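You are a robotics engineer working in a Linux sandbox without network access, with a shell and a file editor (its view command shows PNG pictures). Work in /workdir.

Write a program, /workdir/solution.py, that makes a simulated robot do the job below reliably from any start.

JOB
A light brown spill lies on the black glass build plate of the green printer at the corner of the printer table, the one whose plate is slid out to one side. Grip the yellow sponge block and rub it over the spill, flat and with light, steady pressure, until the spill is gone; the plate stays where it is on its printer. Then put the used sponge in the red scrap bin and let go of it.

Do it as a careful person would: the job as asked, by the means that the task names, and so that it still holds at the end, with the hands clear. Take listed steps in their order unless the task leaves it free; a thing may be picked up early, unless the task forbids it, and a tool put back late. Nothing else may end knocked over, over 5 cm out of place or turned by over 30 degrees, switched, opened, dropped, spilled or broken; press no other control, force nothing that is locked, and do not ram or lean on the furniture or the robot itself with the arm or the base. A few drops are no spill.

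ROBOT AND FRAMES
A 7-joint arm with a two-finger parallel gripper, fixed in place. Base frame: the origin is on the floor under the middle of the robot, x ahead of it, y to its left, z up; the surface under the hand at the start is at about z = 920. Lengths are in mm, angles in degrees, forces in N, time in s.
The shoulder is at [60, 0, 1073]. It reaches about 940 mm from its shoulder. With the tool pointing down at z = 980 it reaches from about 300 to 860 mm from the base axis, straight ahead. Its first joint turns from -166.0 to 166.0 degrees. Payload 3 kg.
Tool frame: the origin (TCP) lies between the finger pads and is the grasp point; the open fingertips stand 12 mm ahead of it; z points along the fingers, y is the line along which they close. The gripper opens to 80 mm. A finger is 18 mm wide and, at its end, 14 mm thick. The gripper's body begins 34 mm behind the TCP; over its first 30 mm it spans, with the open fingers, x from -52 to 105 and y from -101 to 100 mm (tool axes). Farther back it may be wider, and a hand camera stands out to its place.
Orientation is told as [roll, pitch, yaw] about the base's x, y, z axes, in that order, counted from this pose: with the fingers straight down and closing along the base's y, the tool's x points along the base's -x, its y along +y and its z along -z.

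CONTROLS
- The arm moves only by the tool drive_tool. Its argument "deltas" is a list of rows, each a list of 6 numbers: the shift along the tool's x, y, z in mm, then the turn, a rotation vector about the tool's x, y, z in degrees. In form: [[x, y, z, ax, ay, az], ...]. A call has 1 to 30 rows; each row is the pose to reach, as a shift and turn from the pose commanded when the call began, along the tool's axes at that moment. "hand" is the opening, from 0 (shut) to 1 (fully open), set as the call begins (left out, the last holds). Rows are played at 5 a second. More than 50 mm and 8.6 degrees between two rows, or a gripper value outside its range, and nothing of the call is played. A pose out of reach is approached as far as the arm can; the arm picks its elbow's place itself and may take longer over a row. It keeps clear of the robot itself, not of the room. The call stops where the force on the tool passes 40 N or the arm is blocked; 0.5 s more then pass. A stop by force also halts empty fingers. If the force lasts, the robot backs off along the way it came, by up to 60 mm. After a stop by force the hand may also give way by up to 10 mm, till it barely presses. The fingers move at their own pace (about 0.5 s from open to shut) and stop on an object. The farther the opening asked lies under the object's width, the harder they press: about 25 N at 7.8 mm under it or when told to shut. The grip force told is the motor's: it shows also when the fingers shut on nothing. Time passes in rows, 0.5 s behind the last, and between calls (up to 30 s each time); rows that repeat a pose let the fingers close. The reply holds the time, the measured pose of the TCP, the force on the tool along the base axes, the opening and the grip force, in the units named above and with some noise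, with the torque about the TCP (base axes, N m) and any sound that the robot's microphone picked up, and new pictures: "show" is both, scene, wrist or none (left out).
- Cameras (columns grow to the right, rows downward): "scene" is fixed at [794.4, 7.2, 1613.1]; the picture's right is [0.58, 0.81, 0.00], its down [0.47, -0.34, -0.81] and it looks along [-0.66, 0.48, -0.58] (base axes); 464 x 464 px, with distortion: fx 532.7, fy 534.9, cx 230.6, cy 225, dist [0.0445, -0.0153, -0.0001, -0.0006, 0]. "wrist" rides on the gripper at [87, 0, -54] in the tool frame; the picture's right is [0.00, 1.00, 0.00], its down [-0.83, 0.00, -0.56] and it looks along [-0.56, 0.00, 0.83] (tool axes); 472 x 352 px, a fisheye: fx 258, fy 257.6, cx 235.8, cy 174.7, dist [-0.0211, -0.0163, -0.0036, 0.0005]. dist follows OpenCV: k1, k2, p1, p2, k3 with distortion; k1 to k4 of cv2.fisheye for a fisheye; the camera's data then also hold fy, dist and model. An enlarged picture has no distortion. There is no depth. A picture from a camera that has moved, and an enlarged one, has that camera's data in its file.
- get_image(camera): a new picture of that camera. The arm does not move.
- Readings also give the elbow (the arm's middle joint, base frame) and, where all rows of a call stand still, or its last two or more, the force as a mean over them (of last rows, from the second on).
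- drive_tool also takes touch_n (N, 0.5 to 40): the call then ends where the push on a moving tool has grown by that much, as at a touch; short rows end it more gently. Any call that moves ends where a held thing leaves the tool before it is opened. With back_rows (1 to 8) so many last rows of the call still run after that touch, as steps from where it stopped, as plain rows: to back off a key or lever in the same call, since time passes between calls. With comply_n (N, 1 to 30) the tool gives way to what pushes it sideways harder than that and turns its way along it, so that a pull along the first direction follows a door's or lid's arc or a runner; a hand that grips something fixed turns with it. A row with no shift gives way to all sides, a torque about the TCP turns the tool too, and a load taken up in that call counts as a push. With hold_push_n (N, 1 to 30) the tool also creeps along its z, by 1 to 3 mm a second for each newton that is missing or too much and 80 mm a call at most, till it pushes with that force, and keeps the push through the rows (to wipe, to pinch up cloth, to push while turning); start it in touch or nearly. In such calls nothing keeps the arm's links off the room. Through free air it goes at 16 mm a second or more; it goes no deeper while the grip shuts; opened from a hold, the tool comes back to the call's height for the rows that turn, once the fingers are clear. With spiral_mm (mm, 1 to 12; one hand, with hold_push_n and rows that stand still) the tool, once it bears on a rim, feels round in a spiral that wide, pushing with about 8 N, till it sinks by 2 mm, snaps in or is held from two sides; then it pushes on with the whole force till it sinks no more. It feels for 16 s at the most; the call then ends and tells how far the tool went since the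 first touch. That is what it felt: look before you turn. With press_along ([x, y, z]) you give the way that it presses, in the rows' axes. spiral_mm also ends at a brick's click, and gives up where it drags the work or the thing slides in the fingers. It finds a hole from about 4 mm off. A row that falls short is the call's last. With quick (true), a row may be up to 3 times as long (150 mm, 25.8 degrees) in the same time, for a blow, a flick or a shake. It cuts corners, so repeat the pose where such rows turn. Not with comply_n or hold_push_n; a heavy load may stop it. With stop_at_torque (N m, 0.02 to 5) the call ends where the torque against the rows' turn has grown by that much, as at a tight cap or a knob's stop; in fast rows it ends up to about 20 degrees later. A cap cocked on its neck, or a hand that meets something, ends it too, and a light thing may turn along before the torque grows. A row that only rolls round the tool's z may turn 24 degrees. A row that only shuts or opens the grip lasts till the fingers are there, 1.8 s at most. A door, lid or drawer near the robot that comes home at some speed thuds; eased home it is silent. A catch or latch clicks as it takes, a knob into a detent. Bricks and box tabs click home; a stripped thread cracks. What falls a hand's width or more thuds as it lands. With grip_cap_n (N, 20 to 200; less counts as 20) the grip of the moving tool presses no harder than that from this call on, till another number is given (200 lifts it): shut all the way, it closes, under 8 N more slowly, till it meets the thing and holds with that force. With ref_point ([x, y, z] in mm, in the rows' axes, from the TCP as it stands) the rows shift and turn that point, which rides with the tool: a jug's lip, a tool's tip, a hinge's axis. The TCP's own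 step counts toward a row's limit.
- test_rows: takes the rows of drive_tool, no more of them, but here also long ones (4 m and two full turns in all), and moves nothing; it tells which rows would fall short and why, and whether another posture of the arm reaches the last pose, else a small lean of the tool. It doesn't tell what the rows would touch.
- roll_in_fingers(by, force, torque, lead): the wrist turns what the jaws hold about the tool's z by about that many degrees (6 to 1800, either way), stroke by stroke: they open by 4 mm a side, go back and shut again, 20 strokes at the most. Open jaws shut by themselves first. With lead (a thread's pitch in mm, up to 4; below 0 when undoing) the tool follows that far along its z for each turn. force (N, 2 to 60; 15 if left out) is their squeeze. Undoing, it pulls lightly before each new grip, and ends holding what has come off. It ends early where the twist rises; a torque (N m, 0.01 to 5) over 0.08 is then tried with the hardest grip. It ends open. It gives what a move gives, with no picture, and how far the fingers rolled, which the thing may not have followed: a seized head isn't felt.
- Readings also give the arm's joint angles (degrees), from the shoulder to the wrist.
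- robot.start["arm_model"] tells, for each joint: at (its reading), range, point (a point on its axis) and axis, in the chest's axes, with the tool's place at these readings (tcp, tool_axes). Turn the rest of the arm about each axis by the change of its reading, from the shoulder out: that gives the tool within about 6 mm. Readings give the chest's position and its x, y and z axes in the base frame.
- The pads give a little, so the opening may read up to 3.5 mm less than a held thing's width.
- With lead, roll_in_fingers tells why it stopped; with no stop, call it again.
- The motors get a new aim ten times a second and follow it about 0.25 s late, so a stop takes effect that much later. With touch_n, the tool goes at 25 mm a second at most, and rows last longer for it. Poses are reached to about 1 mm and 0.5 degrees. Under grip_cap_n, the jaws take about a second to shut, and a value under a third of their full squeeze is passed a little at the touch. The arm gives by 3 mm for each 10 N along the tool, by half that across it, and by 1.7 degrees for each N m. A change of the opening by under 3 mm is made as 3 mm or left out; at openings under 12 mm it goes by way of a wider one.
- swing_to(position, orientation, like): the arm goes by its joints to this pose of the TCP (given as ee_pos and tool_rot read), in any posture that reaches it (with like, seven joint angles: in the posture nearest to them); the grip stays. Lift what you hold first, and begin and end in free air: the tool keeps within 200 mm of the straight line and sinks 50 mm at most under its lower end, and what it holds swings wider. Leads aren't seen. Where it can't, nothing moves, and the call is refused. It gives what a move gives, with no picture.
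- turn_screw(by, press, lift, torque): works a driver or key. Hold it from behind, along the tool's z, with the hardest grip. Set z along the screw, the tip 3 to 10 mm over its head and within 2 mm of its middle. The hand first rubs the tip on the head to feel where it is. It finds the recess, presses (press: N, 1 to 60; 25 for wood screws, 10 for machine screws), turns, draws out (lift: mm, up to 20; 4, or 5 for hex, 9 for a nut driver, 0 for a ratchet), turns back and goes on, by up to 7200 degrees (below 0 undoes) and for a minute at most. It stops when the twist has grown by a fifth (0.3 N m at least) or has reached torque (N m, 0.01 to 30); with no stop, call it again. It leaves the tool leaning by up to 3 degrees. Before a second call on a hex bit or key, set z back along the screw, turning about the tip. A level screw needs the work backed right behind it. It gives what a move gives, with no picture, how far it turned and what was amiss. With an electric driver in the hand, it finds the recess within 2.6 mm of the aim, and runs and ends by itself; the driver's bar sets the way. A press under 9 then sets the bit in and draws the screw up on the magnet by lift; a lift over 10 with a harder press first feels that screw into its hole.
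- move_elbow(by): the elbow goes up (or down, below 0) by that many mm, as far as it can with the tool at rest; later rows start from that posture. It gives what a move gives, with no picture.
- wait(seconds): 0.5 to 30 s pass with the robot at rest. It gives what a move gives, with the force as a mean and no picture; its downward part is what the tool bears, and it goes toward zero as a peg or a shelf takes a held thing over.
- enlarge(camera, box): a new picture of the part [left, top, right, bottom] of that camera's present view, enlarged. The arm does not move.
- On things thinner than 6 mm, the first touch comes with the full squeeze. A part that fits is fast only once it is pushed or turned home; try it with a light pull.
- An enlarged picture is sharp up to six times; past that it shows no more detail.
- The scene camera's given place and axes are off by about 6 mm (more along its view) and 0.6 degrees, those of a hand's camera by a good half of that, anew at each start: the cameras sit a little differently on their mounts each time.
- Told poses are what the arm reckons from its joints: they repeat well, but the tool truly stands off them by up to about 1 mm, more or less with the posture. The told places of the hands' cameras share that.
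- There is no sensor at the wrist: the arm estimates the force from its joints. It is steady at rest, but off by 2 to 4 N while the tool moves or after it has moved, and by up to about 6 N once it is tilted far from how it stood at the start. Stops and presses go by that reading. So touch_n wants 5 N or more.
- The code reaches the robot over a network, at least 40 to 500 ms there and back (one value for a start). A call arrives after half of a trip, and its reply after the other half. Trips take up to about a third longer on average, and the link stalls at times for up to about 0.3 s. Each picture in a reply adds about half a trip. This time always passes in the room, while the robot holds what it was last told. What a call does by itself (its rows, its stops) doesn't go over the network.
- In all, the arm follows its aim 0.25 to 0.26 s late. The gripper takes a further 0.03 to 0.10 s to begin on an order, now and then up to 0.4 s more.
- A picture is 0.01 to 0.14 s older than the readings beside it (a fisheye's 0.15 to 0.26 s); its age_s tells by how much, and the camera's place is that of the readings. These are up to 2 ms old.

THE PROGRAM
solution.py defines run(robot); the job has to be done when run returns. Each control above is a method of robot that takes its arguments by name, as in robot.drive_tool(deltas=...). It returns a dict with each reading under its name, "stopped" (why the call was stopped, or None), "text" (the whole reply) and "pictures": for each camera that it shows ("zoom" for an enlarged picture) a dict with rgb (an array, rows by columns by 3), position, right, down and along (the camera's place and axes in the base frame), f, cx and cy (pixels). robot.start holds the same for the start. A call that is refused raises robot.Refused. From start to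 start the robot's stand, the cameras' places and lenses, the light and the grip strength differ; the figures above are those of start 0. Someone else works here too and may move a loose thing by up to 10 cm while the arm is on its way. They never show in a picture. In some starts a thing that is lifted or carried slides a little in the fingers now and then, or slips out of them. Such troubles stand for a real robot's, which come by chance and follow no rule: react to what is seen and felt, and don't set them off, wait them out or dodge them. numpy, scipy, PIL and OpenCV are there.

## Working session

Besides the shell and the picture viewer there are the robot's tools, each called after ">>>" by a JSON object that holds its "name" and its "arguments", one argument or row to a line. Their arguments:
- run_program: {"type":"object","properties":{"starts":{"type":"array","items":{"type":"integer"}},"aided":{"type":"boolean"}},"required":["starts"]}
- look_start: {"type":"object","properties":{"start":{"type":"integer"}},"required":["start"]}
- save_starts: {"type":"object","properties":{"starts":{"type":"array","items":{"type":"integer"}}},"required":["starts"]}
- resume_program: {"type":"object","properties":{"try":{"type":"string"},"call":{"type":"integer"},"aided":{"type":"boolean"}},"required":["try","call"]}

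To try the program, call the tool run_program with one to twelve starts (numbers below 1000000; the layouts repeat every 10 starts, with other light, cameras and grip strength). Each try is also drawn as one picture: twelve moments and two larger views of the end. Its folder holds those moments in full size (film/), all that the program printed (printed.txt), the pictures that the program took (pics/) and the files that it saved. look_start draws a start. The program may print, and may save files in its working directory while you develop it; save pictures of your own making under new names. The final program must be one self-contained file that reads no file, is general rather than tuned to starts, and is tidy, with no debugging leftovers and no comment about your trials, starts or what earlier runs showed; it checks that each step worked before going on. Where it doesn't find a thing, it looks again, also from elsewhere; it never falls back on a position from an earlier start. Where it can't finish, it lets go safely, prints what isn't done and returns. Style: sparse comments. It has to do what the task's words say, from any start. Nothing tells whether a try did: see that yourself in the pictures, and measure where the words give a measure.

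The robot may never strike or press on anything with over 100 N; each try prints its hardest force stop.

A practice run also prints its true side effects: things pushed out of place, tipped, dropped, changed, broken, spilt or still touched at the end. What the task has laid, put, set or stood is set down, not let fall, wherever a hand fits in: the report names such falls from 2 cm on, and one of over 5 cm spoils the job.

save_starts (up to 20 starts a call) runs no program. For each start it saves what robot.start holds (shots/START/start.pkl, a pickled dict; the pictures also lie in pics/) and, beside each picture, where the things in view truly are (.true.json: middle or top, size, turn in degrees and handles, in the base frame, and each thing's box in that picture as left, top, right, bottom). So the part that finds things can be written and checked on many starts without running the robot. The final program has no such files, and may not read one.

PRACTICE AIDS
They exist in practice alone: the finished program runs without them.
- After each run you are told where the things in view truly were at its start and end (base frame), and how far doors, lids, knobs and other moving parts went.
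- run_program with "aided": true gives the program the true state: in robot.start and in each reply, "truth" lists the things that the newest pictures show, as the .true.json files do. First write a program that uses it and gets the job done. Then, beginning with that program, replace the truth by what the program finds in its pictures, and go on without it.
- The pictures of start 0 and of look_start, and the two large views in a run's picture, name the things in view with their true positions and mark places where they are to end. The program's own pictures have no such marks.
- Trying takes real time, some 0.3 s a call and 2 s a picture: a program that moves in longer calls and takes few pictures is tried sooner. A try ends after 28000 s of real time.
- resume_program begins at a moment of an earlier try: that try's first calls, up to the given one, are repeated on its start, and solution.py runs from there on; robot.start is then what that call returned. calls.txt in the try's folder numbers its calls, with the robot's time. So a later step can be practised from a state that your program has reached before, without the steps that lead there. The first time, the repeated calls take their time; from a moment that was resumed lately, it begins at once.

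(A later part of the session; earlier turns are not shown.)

View /tmp/m.png

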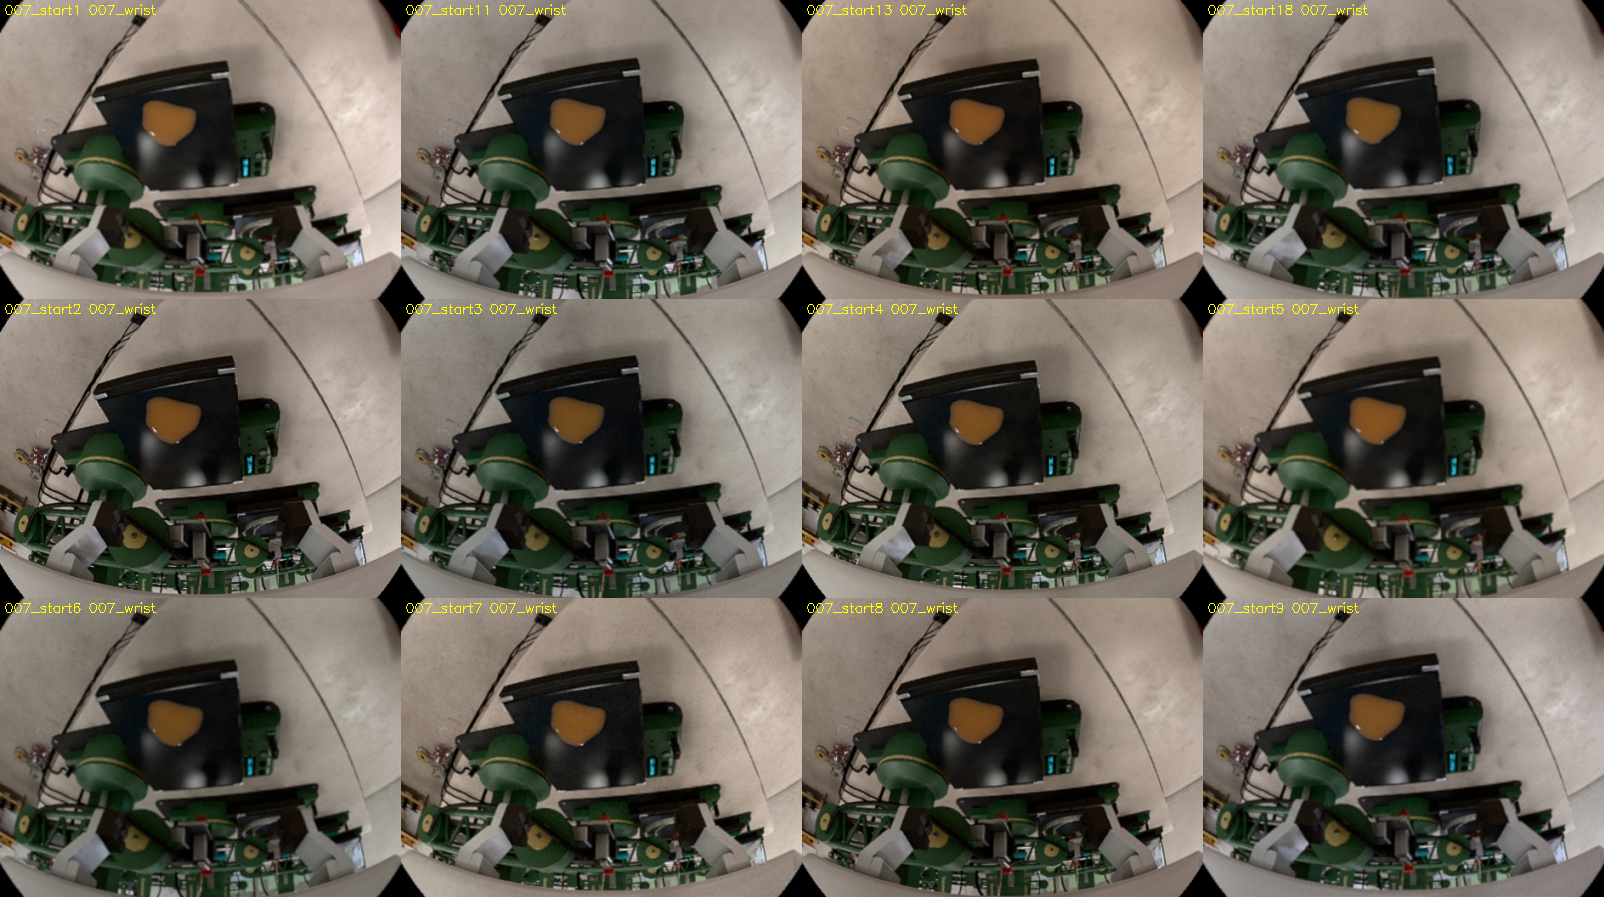

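```bash
cd /workdir && ls && ls dev runs && cat dev/lib.py dev/ecommon.py dev/util.py dev/mont.py dev/show.sh
```

```text
dev
pics
runs
shots
solution.py
start0
dev:
e1.py
e2.py
e3.py
e4.py
e5.py
e6.py
e7.py
e8.py
ecommon.py
lib.py
mont.py
show.sh
util.py

runs:
002_start1
003_start0
004_start0
005_start0
006_start0
007_start1
007_start11
007_start13
007_start18
007_start2
007_start3
007_start4
007_start5
007_start6
007_start7
007_start8
007_start9
008_start0
008_start5
009_start5
010_start5
import pickle
import numpy as np
import cv2
from scipy.spatial.transform import Rotation as Rot

DOWN = np.diag([-1.0, 1.0, -1.0])
UP = np.array([0.0, 0.0, 1.0])

def unit(v):
    v = np.asarray(v, float)
    return v / np.linalg.norm(v)

def heading(deg):
    return np.array([np.cos(np.radians(deg)), np.sin(np.radians(deg)), 0.0])

def tool_axes(yaw, lean=0.0, roll=0.0):
    return Rot.from_euler("xyz", [roll, -lean, yaw], degrees=True).as_matrix() @ DOWN

def rays(pic, px):
    px = np.asarray(px, float).reshape(-1, 1, 2)
    K = np.array([[pic["f"], 0, pic["cx"]], [0, pic.get("fy", pic["f"]), pic["cy"]], [0, 0, 1.0]])
    dist = np.asarray(pic.get("dist", np.zeros(5)), float)
    if pic.get("model") == "fisheye":
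        n = cv2.fisheye.undistortPoints(px, K, dist[:4])
    else:
        n = cv2.undistortPoints(px, K, dist)
    n = n.reshape(-1, 2)
    d = n[:, :1] * np.array(pic["right"]) + n[:, 1:] * np.array(pic["down"]) + np.array(pic["along"])
    return d / np.linalg.norm(d, axis=1, keepdims=True)

def on_level(pic, px, z):
    d = rays(pic, px)
    o = np.array(pic["position"])
    return o + d * ((z - o[2]) / d[:, 2:])

def project(pic, pts):
    q = (np.asarray(pts, float).reshape(-1, 3) - pic["position"]) @ np.array([pic["right"], pic["down"], pic["along"]]).T
    k = np.asarray(pic.get("dist", np.zeros(5)), float)
    r = np.maximum(np.hypot(q[:, 0], q[:, 1]), 1e-9)
    if pic.get("model") == "fisheye":
        t = np.arctan2(r, q[:, 2])
        s = t * (1 + k[0] * t**2 + k[1] * t**4 + k[2] * t**6 + k[3] * t**8)
        s[t > 1.3] = 50
    else:
        t = r / np.maximum(q[:, 2], 1e-6)
        s = t * (1 + k[0] * t**2 + k[1] * t**4)
        s[t > 1.3] = 50
    return np.c_[pic["cx"] + pic["f"] * s * q[:, 0] / r, pic["cy"] + pic.get("fy", pic["f"]) * s * q[:, 1] / r]

class Arm:
    def __init__(self, robot):
        self.robot = robot
        self.log = []
        self.take(robot.start)
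    def take(self, r):
        self.last = r
        self.p = np.array(r["ee_pos"], float)
        self.R = Rot.from_euler("xyz", r["tool_rot"], degrees=True).as_matrix() @ DOWN
        return r
    def rows(self, poses, step=40.0, turn=7.5):
        out = []
        p0, R0 = self.p, self.R
        for p, R in poses:
            p = np.asarray(p, float)
            w = Rot.from_matrix(R0.T @ R).as_rotvec()
            n = max(1, int(np.ceil(max(np.linalg.norm(p - p0) / step, np.degrees(np.linalg.norm(w)) / turn))))
            for i in range(1, n + 1):
                out.append((p0 + (p - p0) * i / n, R0 @ Rot.from_rotvec(w * i / n).as_matrix()))
            p0, R0 = p, R
        return out
    def deltas(self, poses):
        return [[*map(float, self.R.T @ (p - self.p)), *map(float, Rot.from_matrix(self.R.T @ R).as_rotvec(degrees=True))] for p, R in poses]
    def go(self, *poses, step=40.0, turn=7.5, **kw):
        rows = self.rows(poses, step, turn)
        while rows:
            part, rows = rows[:30], rows[30:]
            r = self.take(self.robot.drive_tool(deltas=self.deltas(part), **kw))
            print("go", np.round(part[-1][0], 1), r["time"], r["ee_pos"], r["tool_rot"], "F", r["ft_force"], "w", r["gripper_width"], r["grip_force"], r["stopped"] or "")
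            if r["stopped"]:
                break
        return r
    def test(self, *poses):
        r = self.robot.test_rows(deltas=self.deltas(poses))
        print("test", np.round(poses[-1][0]), r["text"])
        return r
    def snap(self, cam="wrist"):
        r = self.robot.get_image(camera=cam)
        return r["pictures"][cam]

def stretch(p, R):
    d = np.asarray(p) - 207 * R[:, 2] - np.array([60, 0, 1073.0])
    along = d @ R[:, 2]
    return np.hypot(along, np.sqrt(d @ d - along**2) - 88)

def truth(r, name="sponge"):
    for t in r.get("truth", []):
        if t["name"] == name:
            c = np.array(t["corners"]); e = [c[0] - c[1] + c[3] - c[2], c[1] - c[2] + c[0] - c[3]]
            e = max(e, key=np.linalg.norm); yaw = np.degrees(np.arctan2(e[1], e[0])) % 180
            print("   TRUTH", t["centre"], round(yaw, 1), t["top_z"], "rel", np.round(np.subtract(t["centre"], r["ee_pos"]), 1))
            return np.array(t["centre"]), yaw

def zoom(robot, cam, pic, p, h):
    px = project(pic, [p])[0]
    H, W = pic["rgb"].shape[:2]
    x, y = int(np.clip(px[0], h, W - h)), int(np.clip(px[1], h, H - h))
    return robot.enlarge(camera=cam, box=[x-h, y-h, x+h, y+h])

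def rest(a, s=0.6):
    r = a.robot.wait(seconds=s)
    print("   rest", r["ee_pos"], r["ft_force"], r["gripper_width"], r["grip_force"])
    return r
import json, cv2, numpy as np
def load(path):
    path=path.replace('.png','').replace('.json','')
    d=json.load(open(path+'.json'))
    for k in ('position','right','down','along','dist'):
        if k in d: d[k]=np.array(d[k],float)
    d['rgb']=cv2.imread(path+'.png')[:,:,::-1].copy()
    return d
import sys, cv2, numpy as np, glob, os
def mont(files, out, cols=3, scale=1.0):
    ims=[]
    for f in files:
        i=cv2.imread(f); i=cv2.resize(i,None,fx=scale,fy=scale,interpolation=cv2.INTER_CUBIC if scale>1 else cv2.INTER_AREA)
        p=f.split('/')
        cv2.putText(i,(p[1][:16]+' ' if len(p)>2 else '')+os.path.basename(f)[:-4],(4,14),0,0.45,(0,255,255),1)
        ims.append(i)
    H=max(i.shape[0] for i in ims);W=max(i.shape[1] for i in ims)
    rows=(len(ims)+cols-1)//cols
    o=np.zeros((H*rows,W*cols,3),np.uint8)
    for k,i in enumerate(ims): o[k//cols*H:k//cols*H+i.shape[0],k%cols*W:k%cols*W+i.shape[1]]=i
    cv2.imwrite(out,o)
if __name__=='__main__':
    mont(sys.argv[4:],sys.argv[1],int(sys.argv[2]),float(sys.argv[3]))
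#!/bin/bash
sed -E 's/; joint angles.*//; s/gripper_width/w/; s/grip_force/gf/; s/tool_rot/rot/; s/ft_force/F/' "$1"/printed.txt | cut -c1-330
```

```bash
cd /workdir && cat dev/e6.py dev/e8.py; cat dev/e5.py | head -80; ls shots/0 shots/0/pics 2>/dev/null; cat shots/0/pics/*scene.true.json | head -c 6000
```

```text
def run(robot):
    a = Arm(robot)
    sc = robot.start["pictures"]["scene"]
    s, yaw = truth(robot.start)
    off = s - [60, 890, 934]
    a.go(([120, 600, 1230] + off, tool_axes(60, 0)), ([120, 740, 1150] + off, tool_axes(90, 10)))
    if off[0] == 0:
        Z = lambda d: Rot.from_euler("z", d, degrees=True).as_matrix()
        cor = s + Z(yaw) @ [-20, 27, 0]
        pts = []
        for t in np.arange(0, 66, 5):
            tip = cor + Z(yaw - t) @ (np.array([52, -5, 0]) - [-20, 27, 0])
            R = tool_axes(100, 30)
            p = tip - 12 * R[:, 2]; p[2] = 941
            pts.append((p, R))
        print([round(stretch(*q)) for q in pts])
        p0 = pts[0][0] + 12 * heading(yaw)
        a.go((p0 + [0, -20, 70], pts[0][1]), hand=0)
        r = a.go((p0, pts[0][1]), step=10, show="wrist"); truth(r)
        for k in range(0, 14, 3):
            r = a.go(*pts[k:k + 3], step=8, show="wrist"); truth(r)
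        r = a.go((a.p + [12, 0, 0], a.R), (a.p + [15, -30, 90], a.R), step=15, show="both", hand=0); s, yaw = truth(r)
        R = tool_axes(yaw - 8, 30); p = s - 15 * heading(yaw); p[2] = 941
        print(stretch(p, R))
        a.go((p + [0, -20, 60], R), hand=1)
        r = a.go((p + [0, 0, 25], R), (p, R), step=8, show="wrist"); truth(r)
        r = a.go((a.p, R), (a.p, R), hand=40 / 80, show="wrist"); truth(r)
        r = a.go((p + [0, -20, 50], R), step=10, show="wrist"); truth(r)
        return
    R = tool_axes(yaw + 180, 0, -15)
    print(R[:, 2])
    p = s + [0, 0, 12]
    print(stretch(p, R))
    a.go((p + [0, -30, 90], R))
    r = a.go((p + [0, -5, 30], R), (p, R), step=8, hand=68 / 80, show="wrist"); truth(r)
    r = a.go((a.p, R), (a.p, R), hand=40 / 80, show="wrist"); truth(r)
    r = a.go((p + [0, -20, 50], R), step=10, show="wrist"); truth(r)
    q = np.array([300, 650, 946.]) + off
    R = tool_axes(145, 0, -15)
    r = a.go((q + 50 * UP, R), step=25, show="wrist"); truth(r)
    r = a.go((q, R), step=8, show="wrist"); truth(r)
    r = a.go((a.p, R), (a.p, R), hand=68 / 80)
    r = a.go((q + 80 * UP, R), step=12, show="wrist"); s, yaw = truth(r)
    R = tool_axes(yaw - 180, 18)
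    R = tool_axes(yaw, 18)
    a.go((q + 80 * UP, R), hand=1)
    p = s.copy(); p[2] = 941
    r = a.go((p, R), step=10, show="wrist"); truth(r)
    r = a.go((a.p, R), (a.p, R), hand=40 / 80, show="wrist"); truth(r)
    r = a.go((p + [0, 0, 60], R), step=10, show="wrist"); truth(r)
    zoom(robot, "scene", sc, a.p, 40)
    u = heading(-125); v = heading(-35); c = np.array([586, 452, 1011.]) + off
    R = tool_axes(55, 18)
    r = a.go(([330, 560, 1080] + off, tool_axes(55, 18)), (c + 40 * u + 90 * UP, R), step=30, show="wrist"); truth(r)

def run(robot):
    global print
    print = lambda *x: None
    a = Arm(robot)
    off = np.array([50, -50, 0])
    u = heading(-125); v = heading(-35); c = np.array([586, 452, 1010.]) + off
    R = tool_axes(55, 18)
    P = lambda U, V, d: (c + U * u + V * v + d * UP, R)
    def look():
        a.go((a.p + 20 * UP, R), P(62, 0, 75), step=20, show="wrist")
    def down(U, V):
        a.go(P(U, V, 12), step=20); a.go(P(U, V, -3), step=3)
    down(50, 0); robot.wait(seconds=2); look()
    down(50, 0)
    for au, av in ((3, 8), (6, 16), (9, 26), (11, 38), (11, 48)):
        t = np.linspace(0, 4 * np.pi, 29)[1:]
        a.go(*[P(50 + au * np.sin(x), av * np.cos(x) * min(1, x / 2), -3) for x in t], step=8)
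        a.go(P(50, 0, -3), step=8)
        look(); down(50, 0)
    look()

def run(robot):
    import builtins
    a = Arm(robot)
    out = []
    global print
    print = lambda *x: None
    seen = {}
    def note(r, tag):
        for t in r["truth"]:
            if "centre" not in t or t["name"] in ("curved visor", "headband", "filament spool", "glass build plate"):
                continue
            k = t["name"]
            if k in seen and np.linalg.norm(np.subtract(t["centre"], seen[k]["centre"])) > 3 and np.linalg.norm(np.subtract(t["centre"], seen[k]["centre"])) < 150:
                out.append(f"{tag} t={r['time']} {k} moved {seen[k]['centre']} -> {t['centre']} {t.get('corners', t.get('yaw'))}")
            seen[k] = t
    note(robot.start, "start")
    s = np.array(seen["sponge"]["centre"]); off = s - [60, 890, 934]
    note(a.go(([200, 560, 1230] + off, tool_axes(60, 0)), show="both"), "mid")
    note(a.go(([110, 740, 1150] + off, tool_axes(90, 10)), show="wrist"), "view")
    s = np.array(seen["sponge"]["centre"])
    note(a.go((s + [0, -50, 110], tool_axes(95, 25)), show="wrist"), "hover")
    s = np.array(seen["sponge"]["centre"])
    note(a.go((s + [0, -15, 55], tool_axes(95, 30)), show="wrist"), "near")
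    note(a.go((s + [0, -80, 140], tool_axes(95, 25)), ([330, 560, 1180] + off, tool_axes(40, 10)), show="wrist"), "back")
    note(a.go(([480, 380, 1150] + off, tool_axes(45, 15)), show="both"), "plate")
    note(a.go(([180, 460, 1150] + off, tool_axes(60, 0)), show="both"), "bin")
    note(a.go(([100, 460, 1040] + off, tool_axes(90, 0)), show="wrist"), "bin2")
    builtins.print("\n".join(out))
shots/0:
pics
start.pkl

shots/0/pics:
000_scene.json
000_scene.png
000_scene.true.json
000_wrist.json
000_wrist.png
000_wrist.true.json
{"time_s": 0.0, "things": [{"name": "sponge", "centre": [60.0, 890.0, 934.0], "corners": [[93.0, 920.0, 940.0], [18.0, 906.0, 937.0], [27.0, 860.0, 937.0], [102.0, 874.0, 940.0]], "top_z": 948.0, "box": [329, 180, 368, 208]}, {"name": "scrap bin", "top": [100.0, 460.0, 924.0], "size": [174.0, 174.0], "yaw": 0.0}, {"name": "scrap bin", "centre": [100.0, 460.0, 955.0], "size": [208.0, 190.0, 70.0], "yaw": 0.0, "tilt": 0, "foot_top_z": [920.0, 990.0], "box": [141, 206, 281, 319]}, {"name": "filament tangle", "centre": [101.0, 455.0, 931.0], "size": [105.0, 84.0, 15.0], "yaw": 47.0, "tilt": 0, "foot_top_z": [924.0, 939.0], "box": [183, 256, 235, 282]}, {"name": "curved visor", "centre": [-133.0, 628.0, 1010.0], "size": [158.0, 60.0, 180.0], "yaw": -4.0, "tilt": 0, "foot_top_z": [920.0, 1100.0], "handles": [[-135.0, 598.0, 1085.0]], "box": [198, 132, 243, 209]}, {"name": "microfibre cloth", "centre": [92.0, 703.0, 921.0], "corners": [[182.0, 806.0, 921.0], [-15.0, 791.0, 921.0], [-1.0, 593.0, 921.0], [196.0, 608.0, 921.0]], "top_z": 922.0, "own_corners": [[-1.0, 593.0, 921.0], [196.0, 608.0, 921.0], [182.0, 806.0, 921.0], [-15.0, 791.0, 921.0]], "lies_open": 1.0, "box": [243, 197, 360, 270]}, {"name": "headband", "centre": [-130.0, 669.0, 926.0], "size":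 [152.0, 135.0, 12.0], "yaw": -4.0, "tilt": 0, "foot_top_z": [920.0, 932.0], "box": [201, 170, 268, 208]}]}
```

View /workdir/start0/pics/000_scene.png

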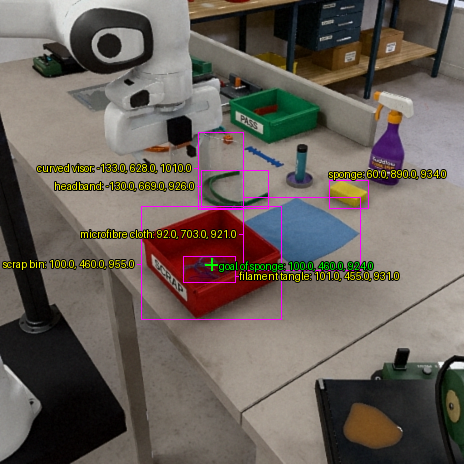

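```bash
cd /workdir && python3 dev/mont.py /tmp/m1.png 5 0.8 $(for i in $(seq 0 19); do echo shots/$i/pics/000_scene.png; done); ls runs/007_start1/pics; python3 dev/mont.py /tmp/m2.png 4 1.0 $(for i in 1 2 3 4 5 6 7 8 9 11 13 18; do ls runs/007_start$i/pics/002*wrist.png; done)
```

```text
000_scene.json
000_scene.png
000_wrist.json
000_wrist.png
001_scene.json
001_scene.png
001_wrist.json
001_wrist.png
002_wrist.json
002_wrist.png
003_wrist.json
003_wrist.png
004_wrist.json
004_wrist.png
005_wrist.json
005_wrist.png
007_scene.json
007_scene.png
007_wrist.json
007_wrist.png
008_scene.json
008_scene.png
008_wrist.json
008_wrist.png
009_wrist.json
009_wrist.png
```

View /tmp/m1.png

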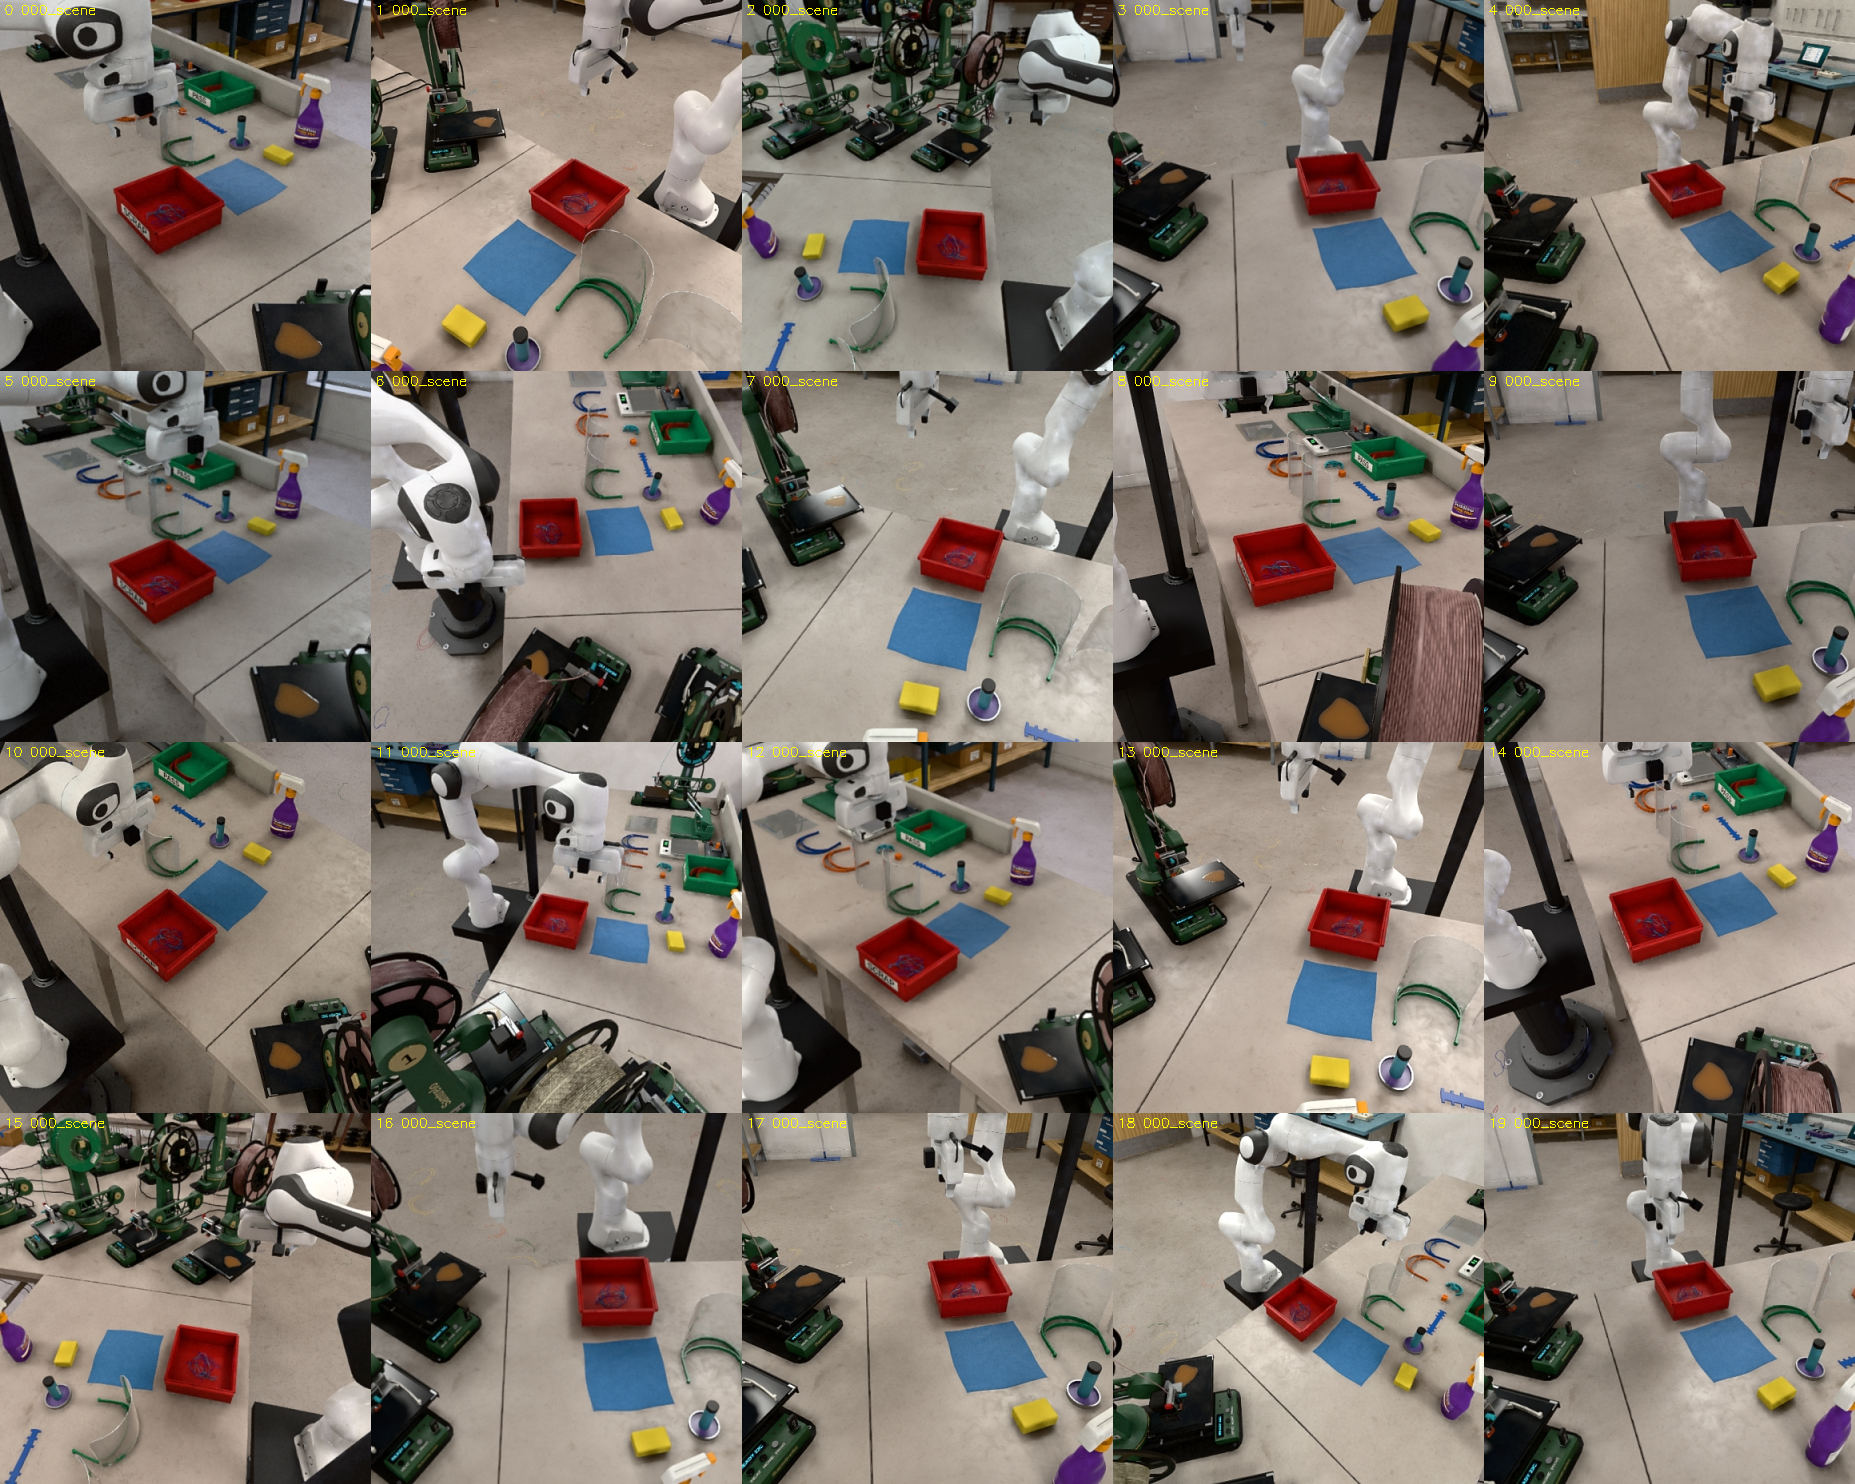

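View /tmp/m2.png

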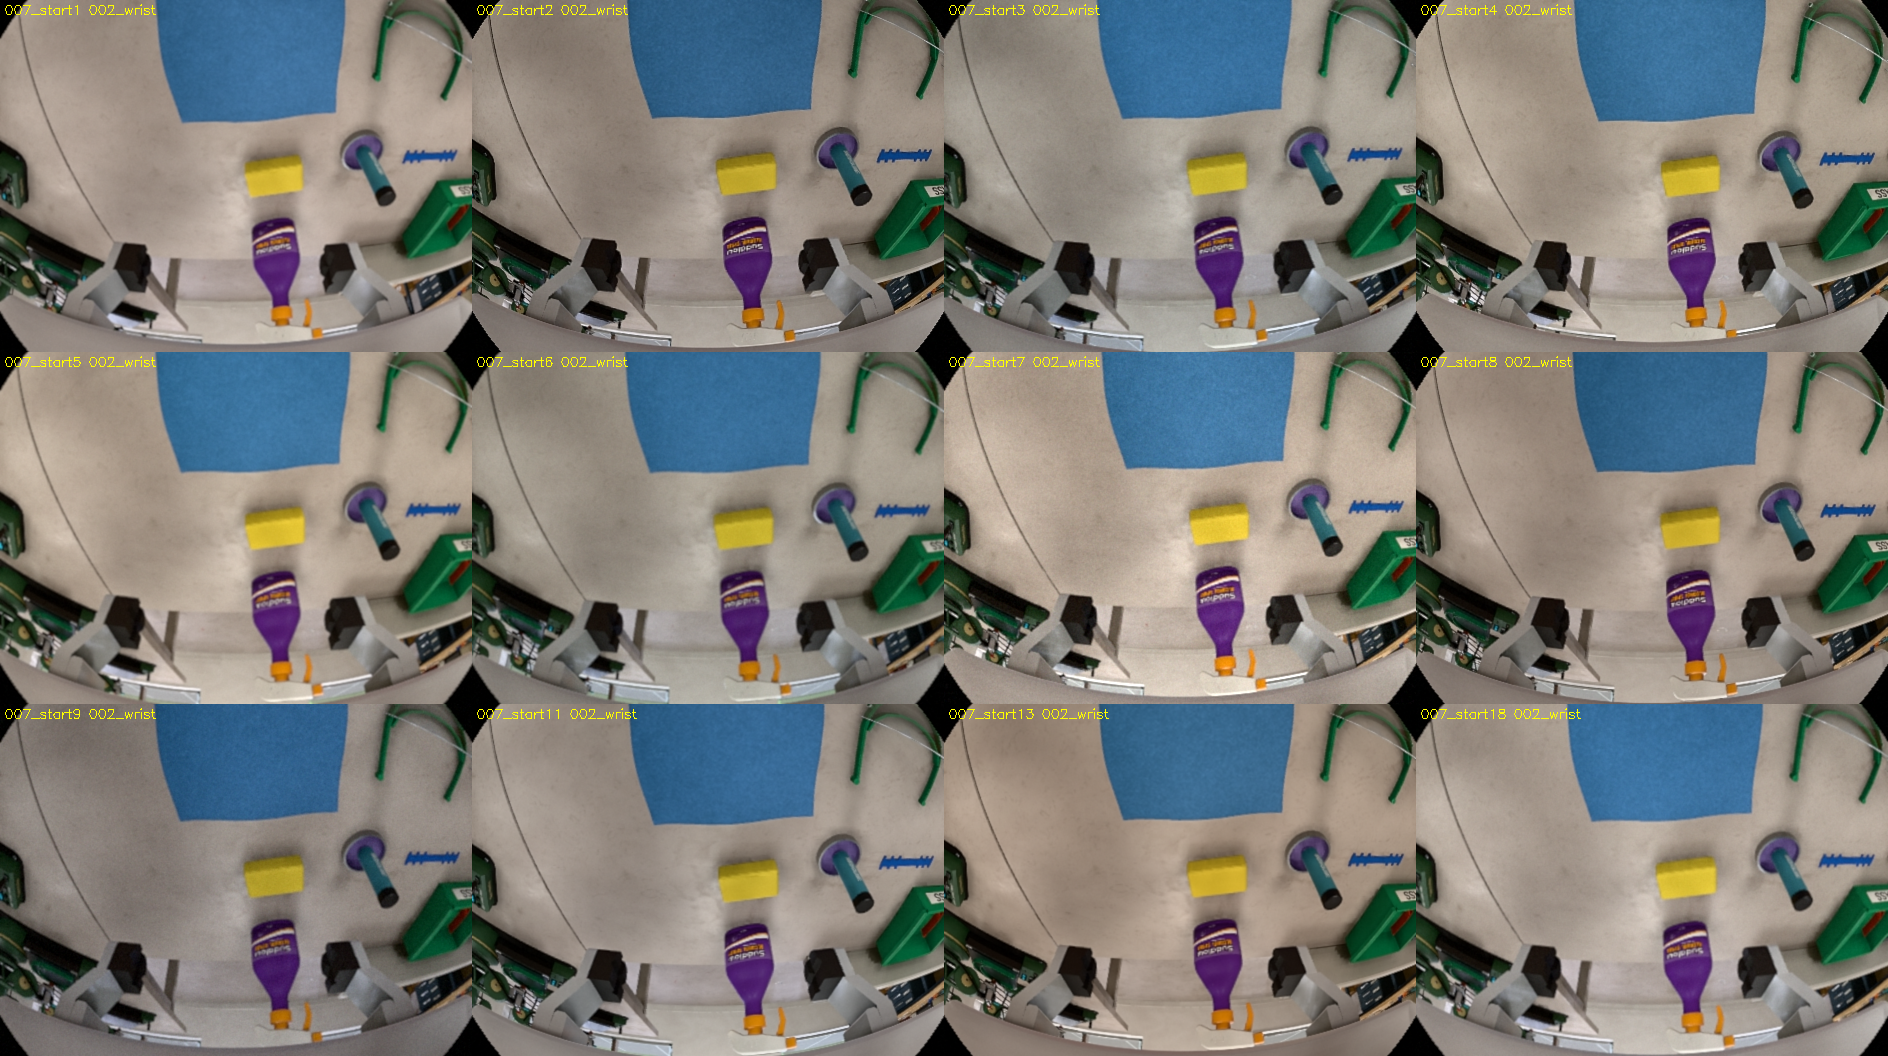

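```bash
cd /workdir && ls runs/008_start5/pics runs/010_start5/pics runs/008_start0/pics | tr '\n' ' ' | sed 's/[0-9]*_[a-z]*.json//g'; python3 dev/mont.py /tmp/m1.png 4 1.0 runs/007_start1/pics/007_wrist.png runs/007_start1/pics/008_wrist.png runs/007_start1/pics/009_wrist.png runs/007_start1/pics/005_wrist.png runs/008_start5/pics/*wrist.png; python3 dev/mont.py /tmp/m2.png 4 1.0 runs/010_start5/pics/*wrist.png
```

```text
runs/008_start0/pics:  000_scene.png  000_wrist.png  004_wrist.png  005_wrist.png  006_wrist.png  007_wrist.png  009_wrist.png  010_wrist.png  011_scene.png  011_wrist.png  013_wrist.png  014_wrist.png  016_wrist.png  runs/008_start5/pics:  000_scene.png  000_wrist.png  004_wrist.png  005_wrist.png  006_wrist.png  008_wrist.png  009_wrist.png  012_wrist.png  014_wrist.png  016_wrist.png  017_wrist.png  018_zoom.png  019_wrist.png  runs/010_start5/pics:  021_wrist.png  027_wrist.png  033_wrist.png  040_wrist.png  048_wrist.png  057_wrist.png  065_wrist.png  069_wrist.png 
```

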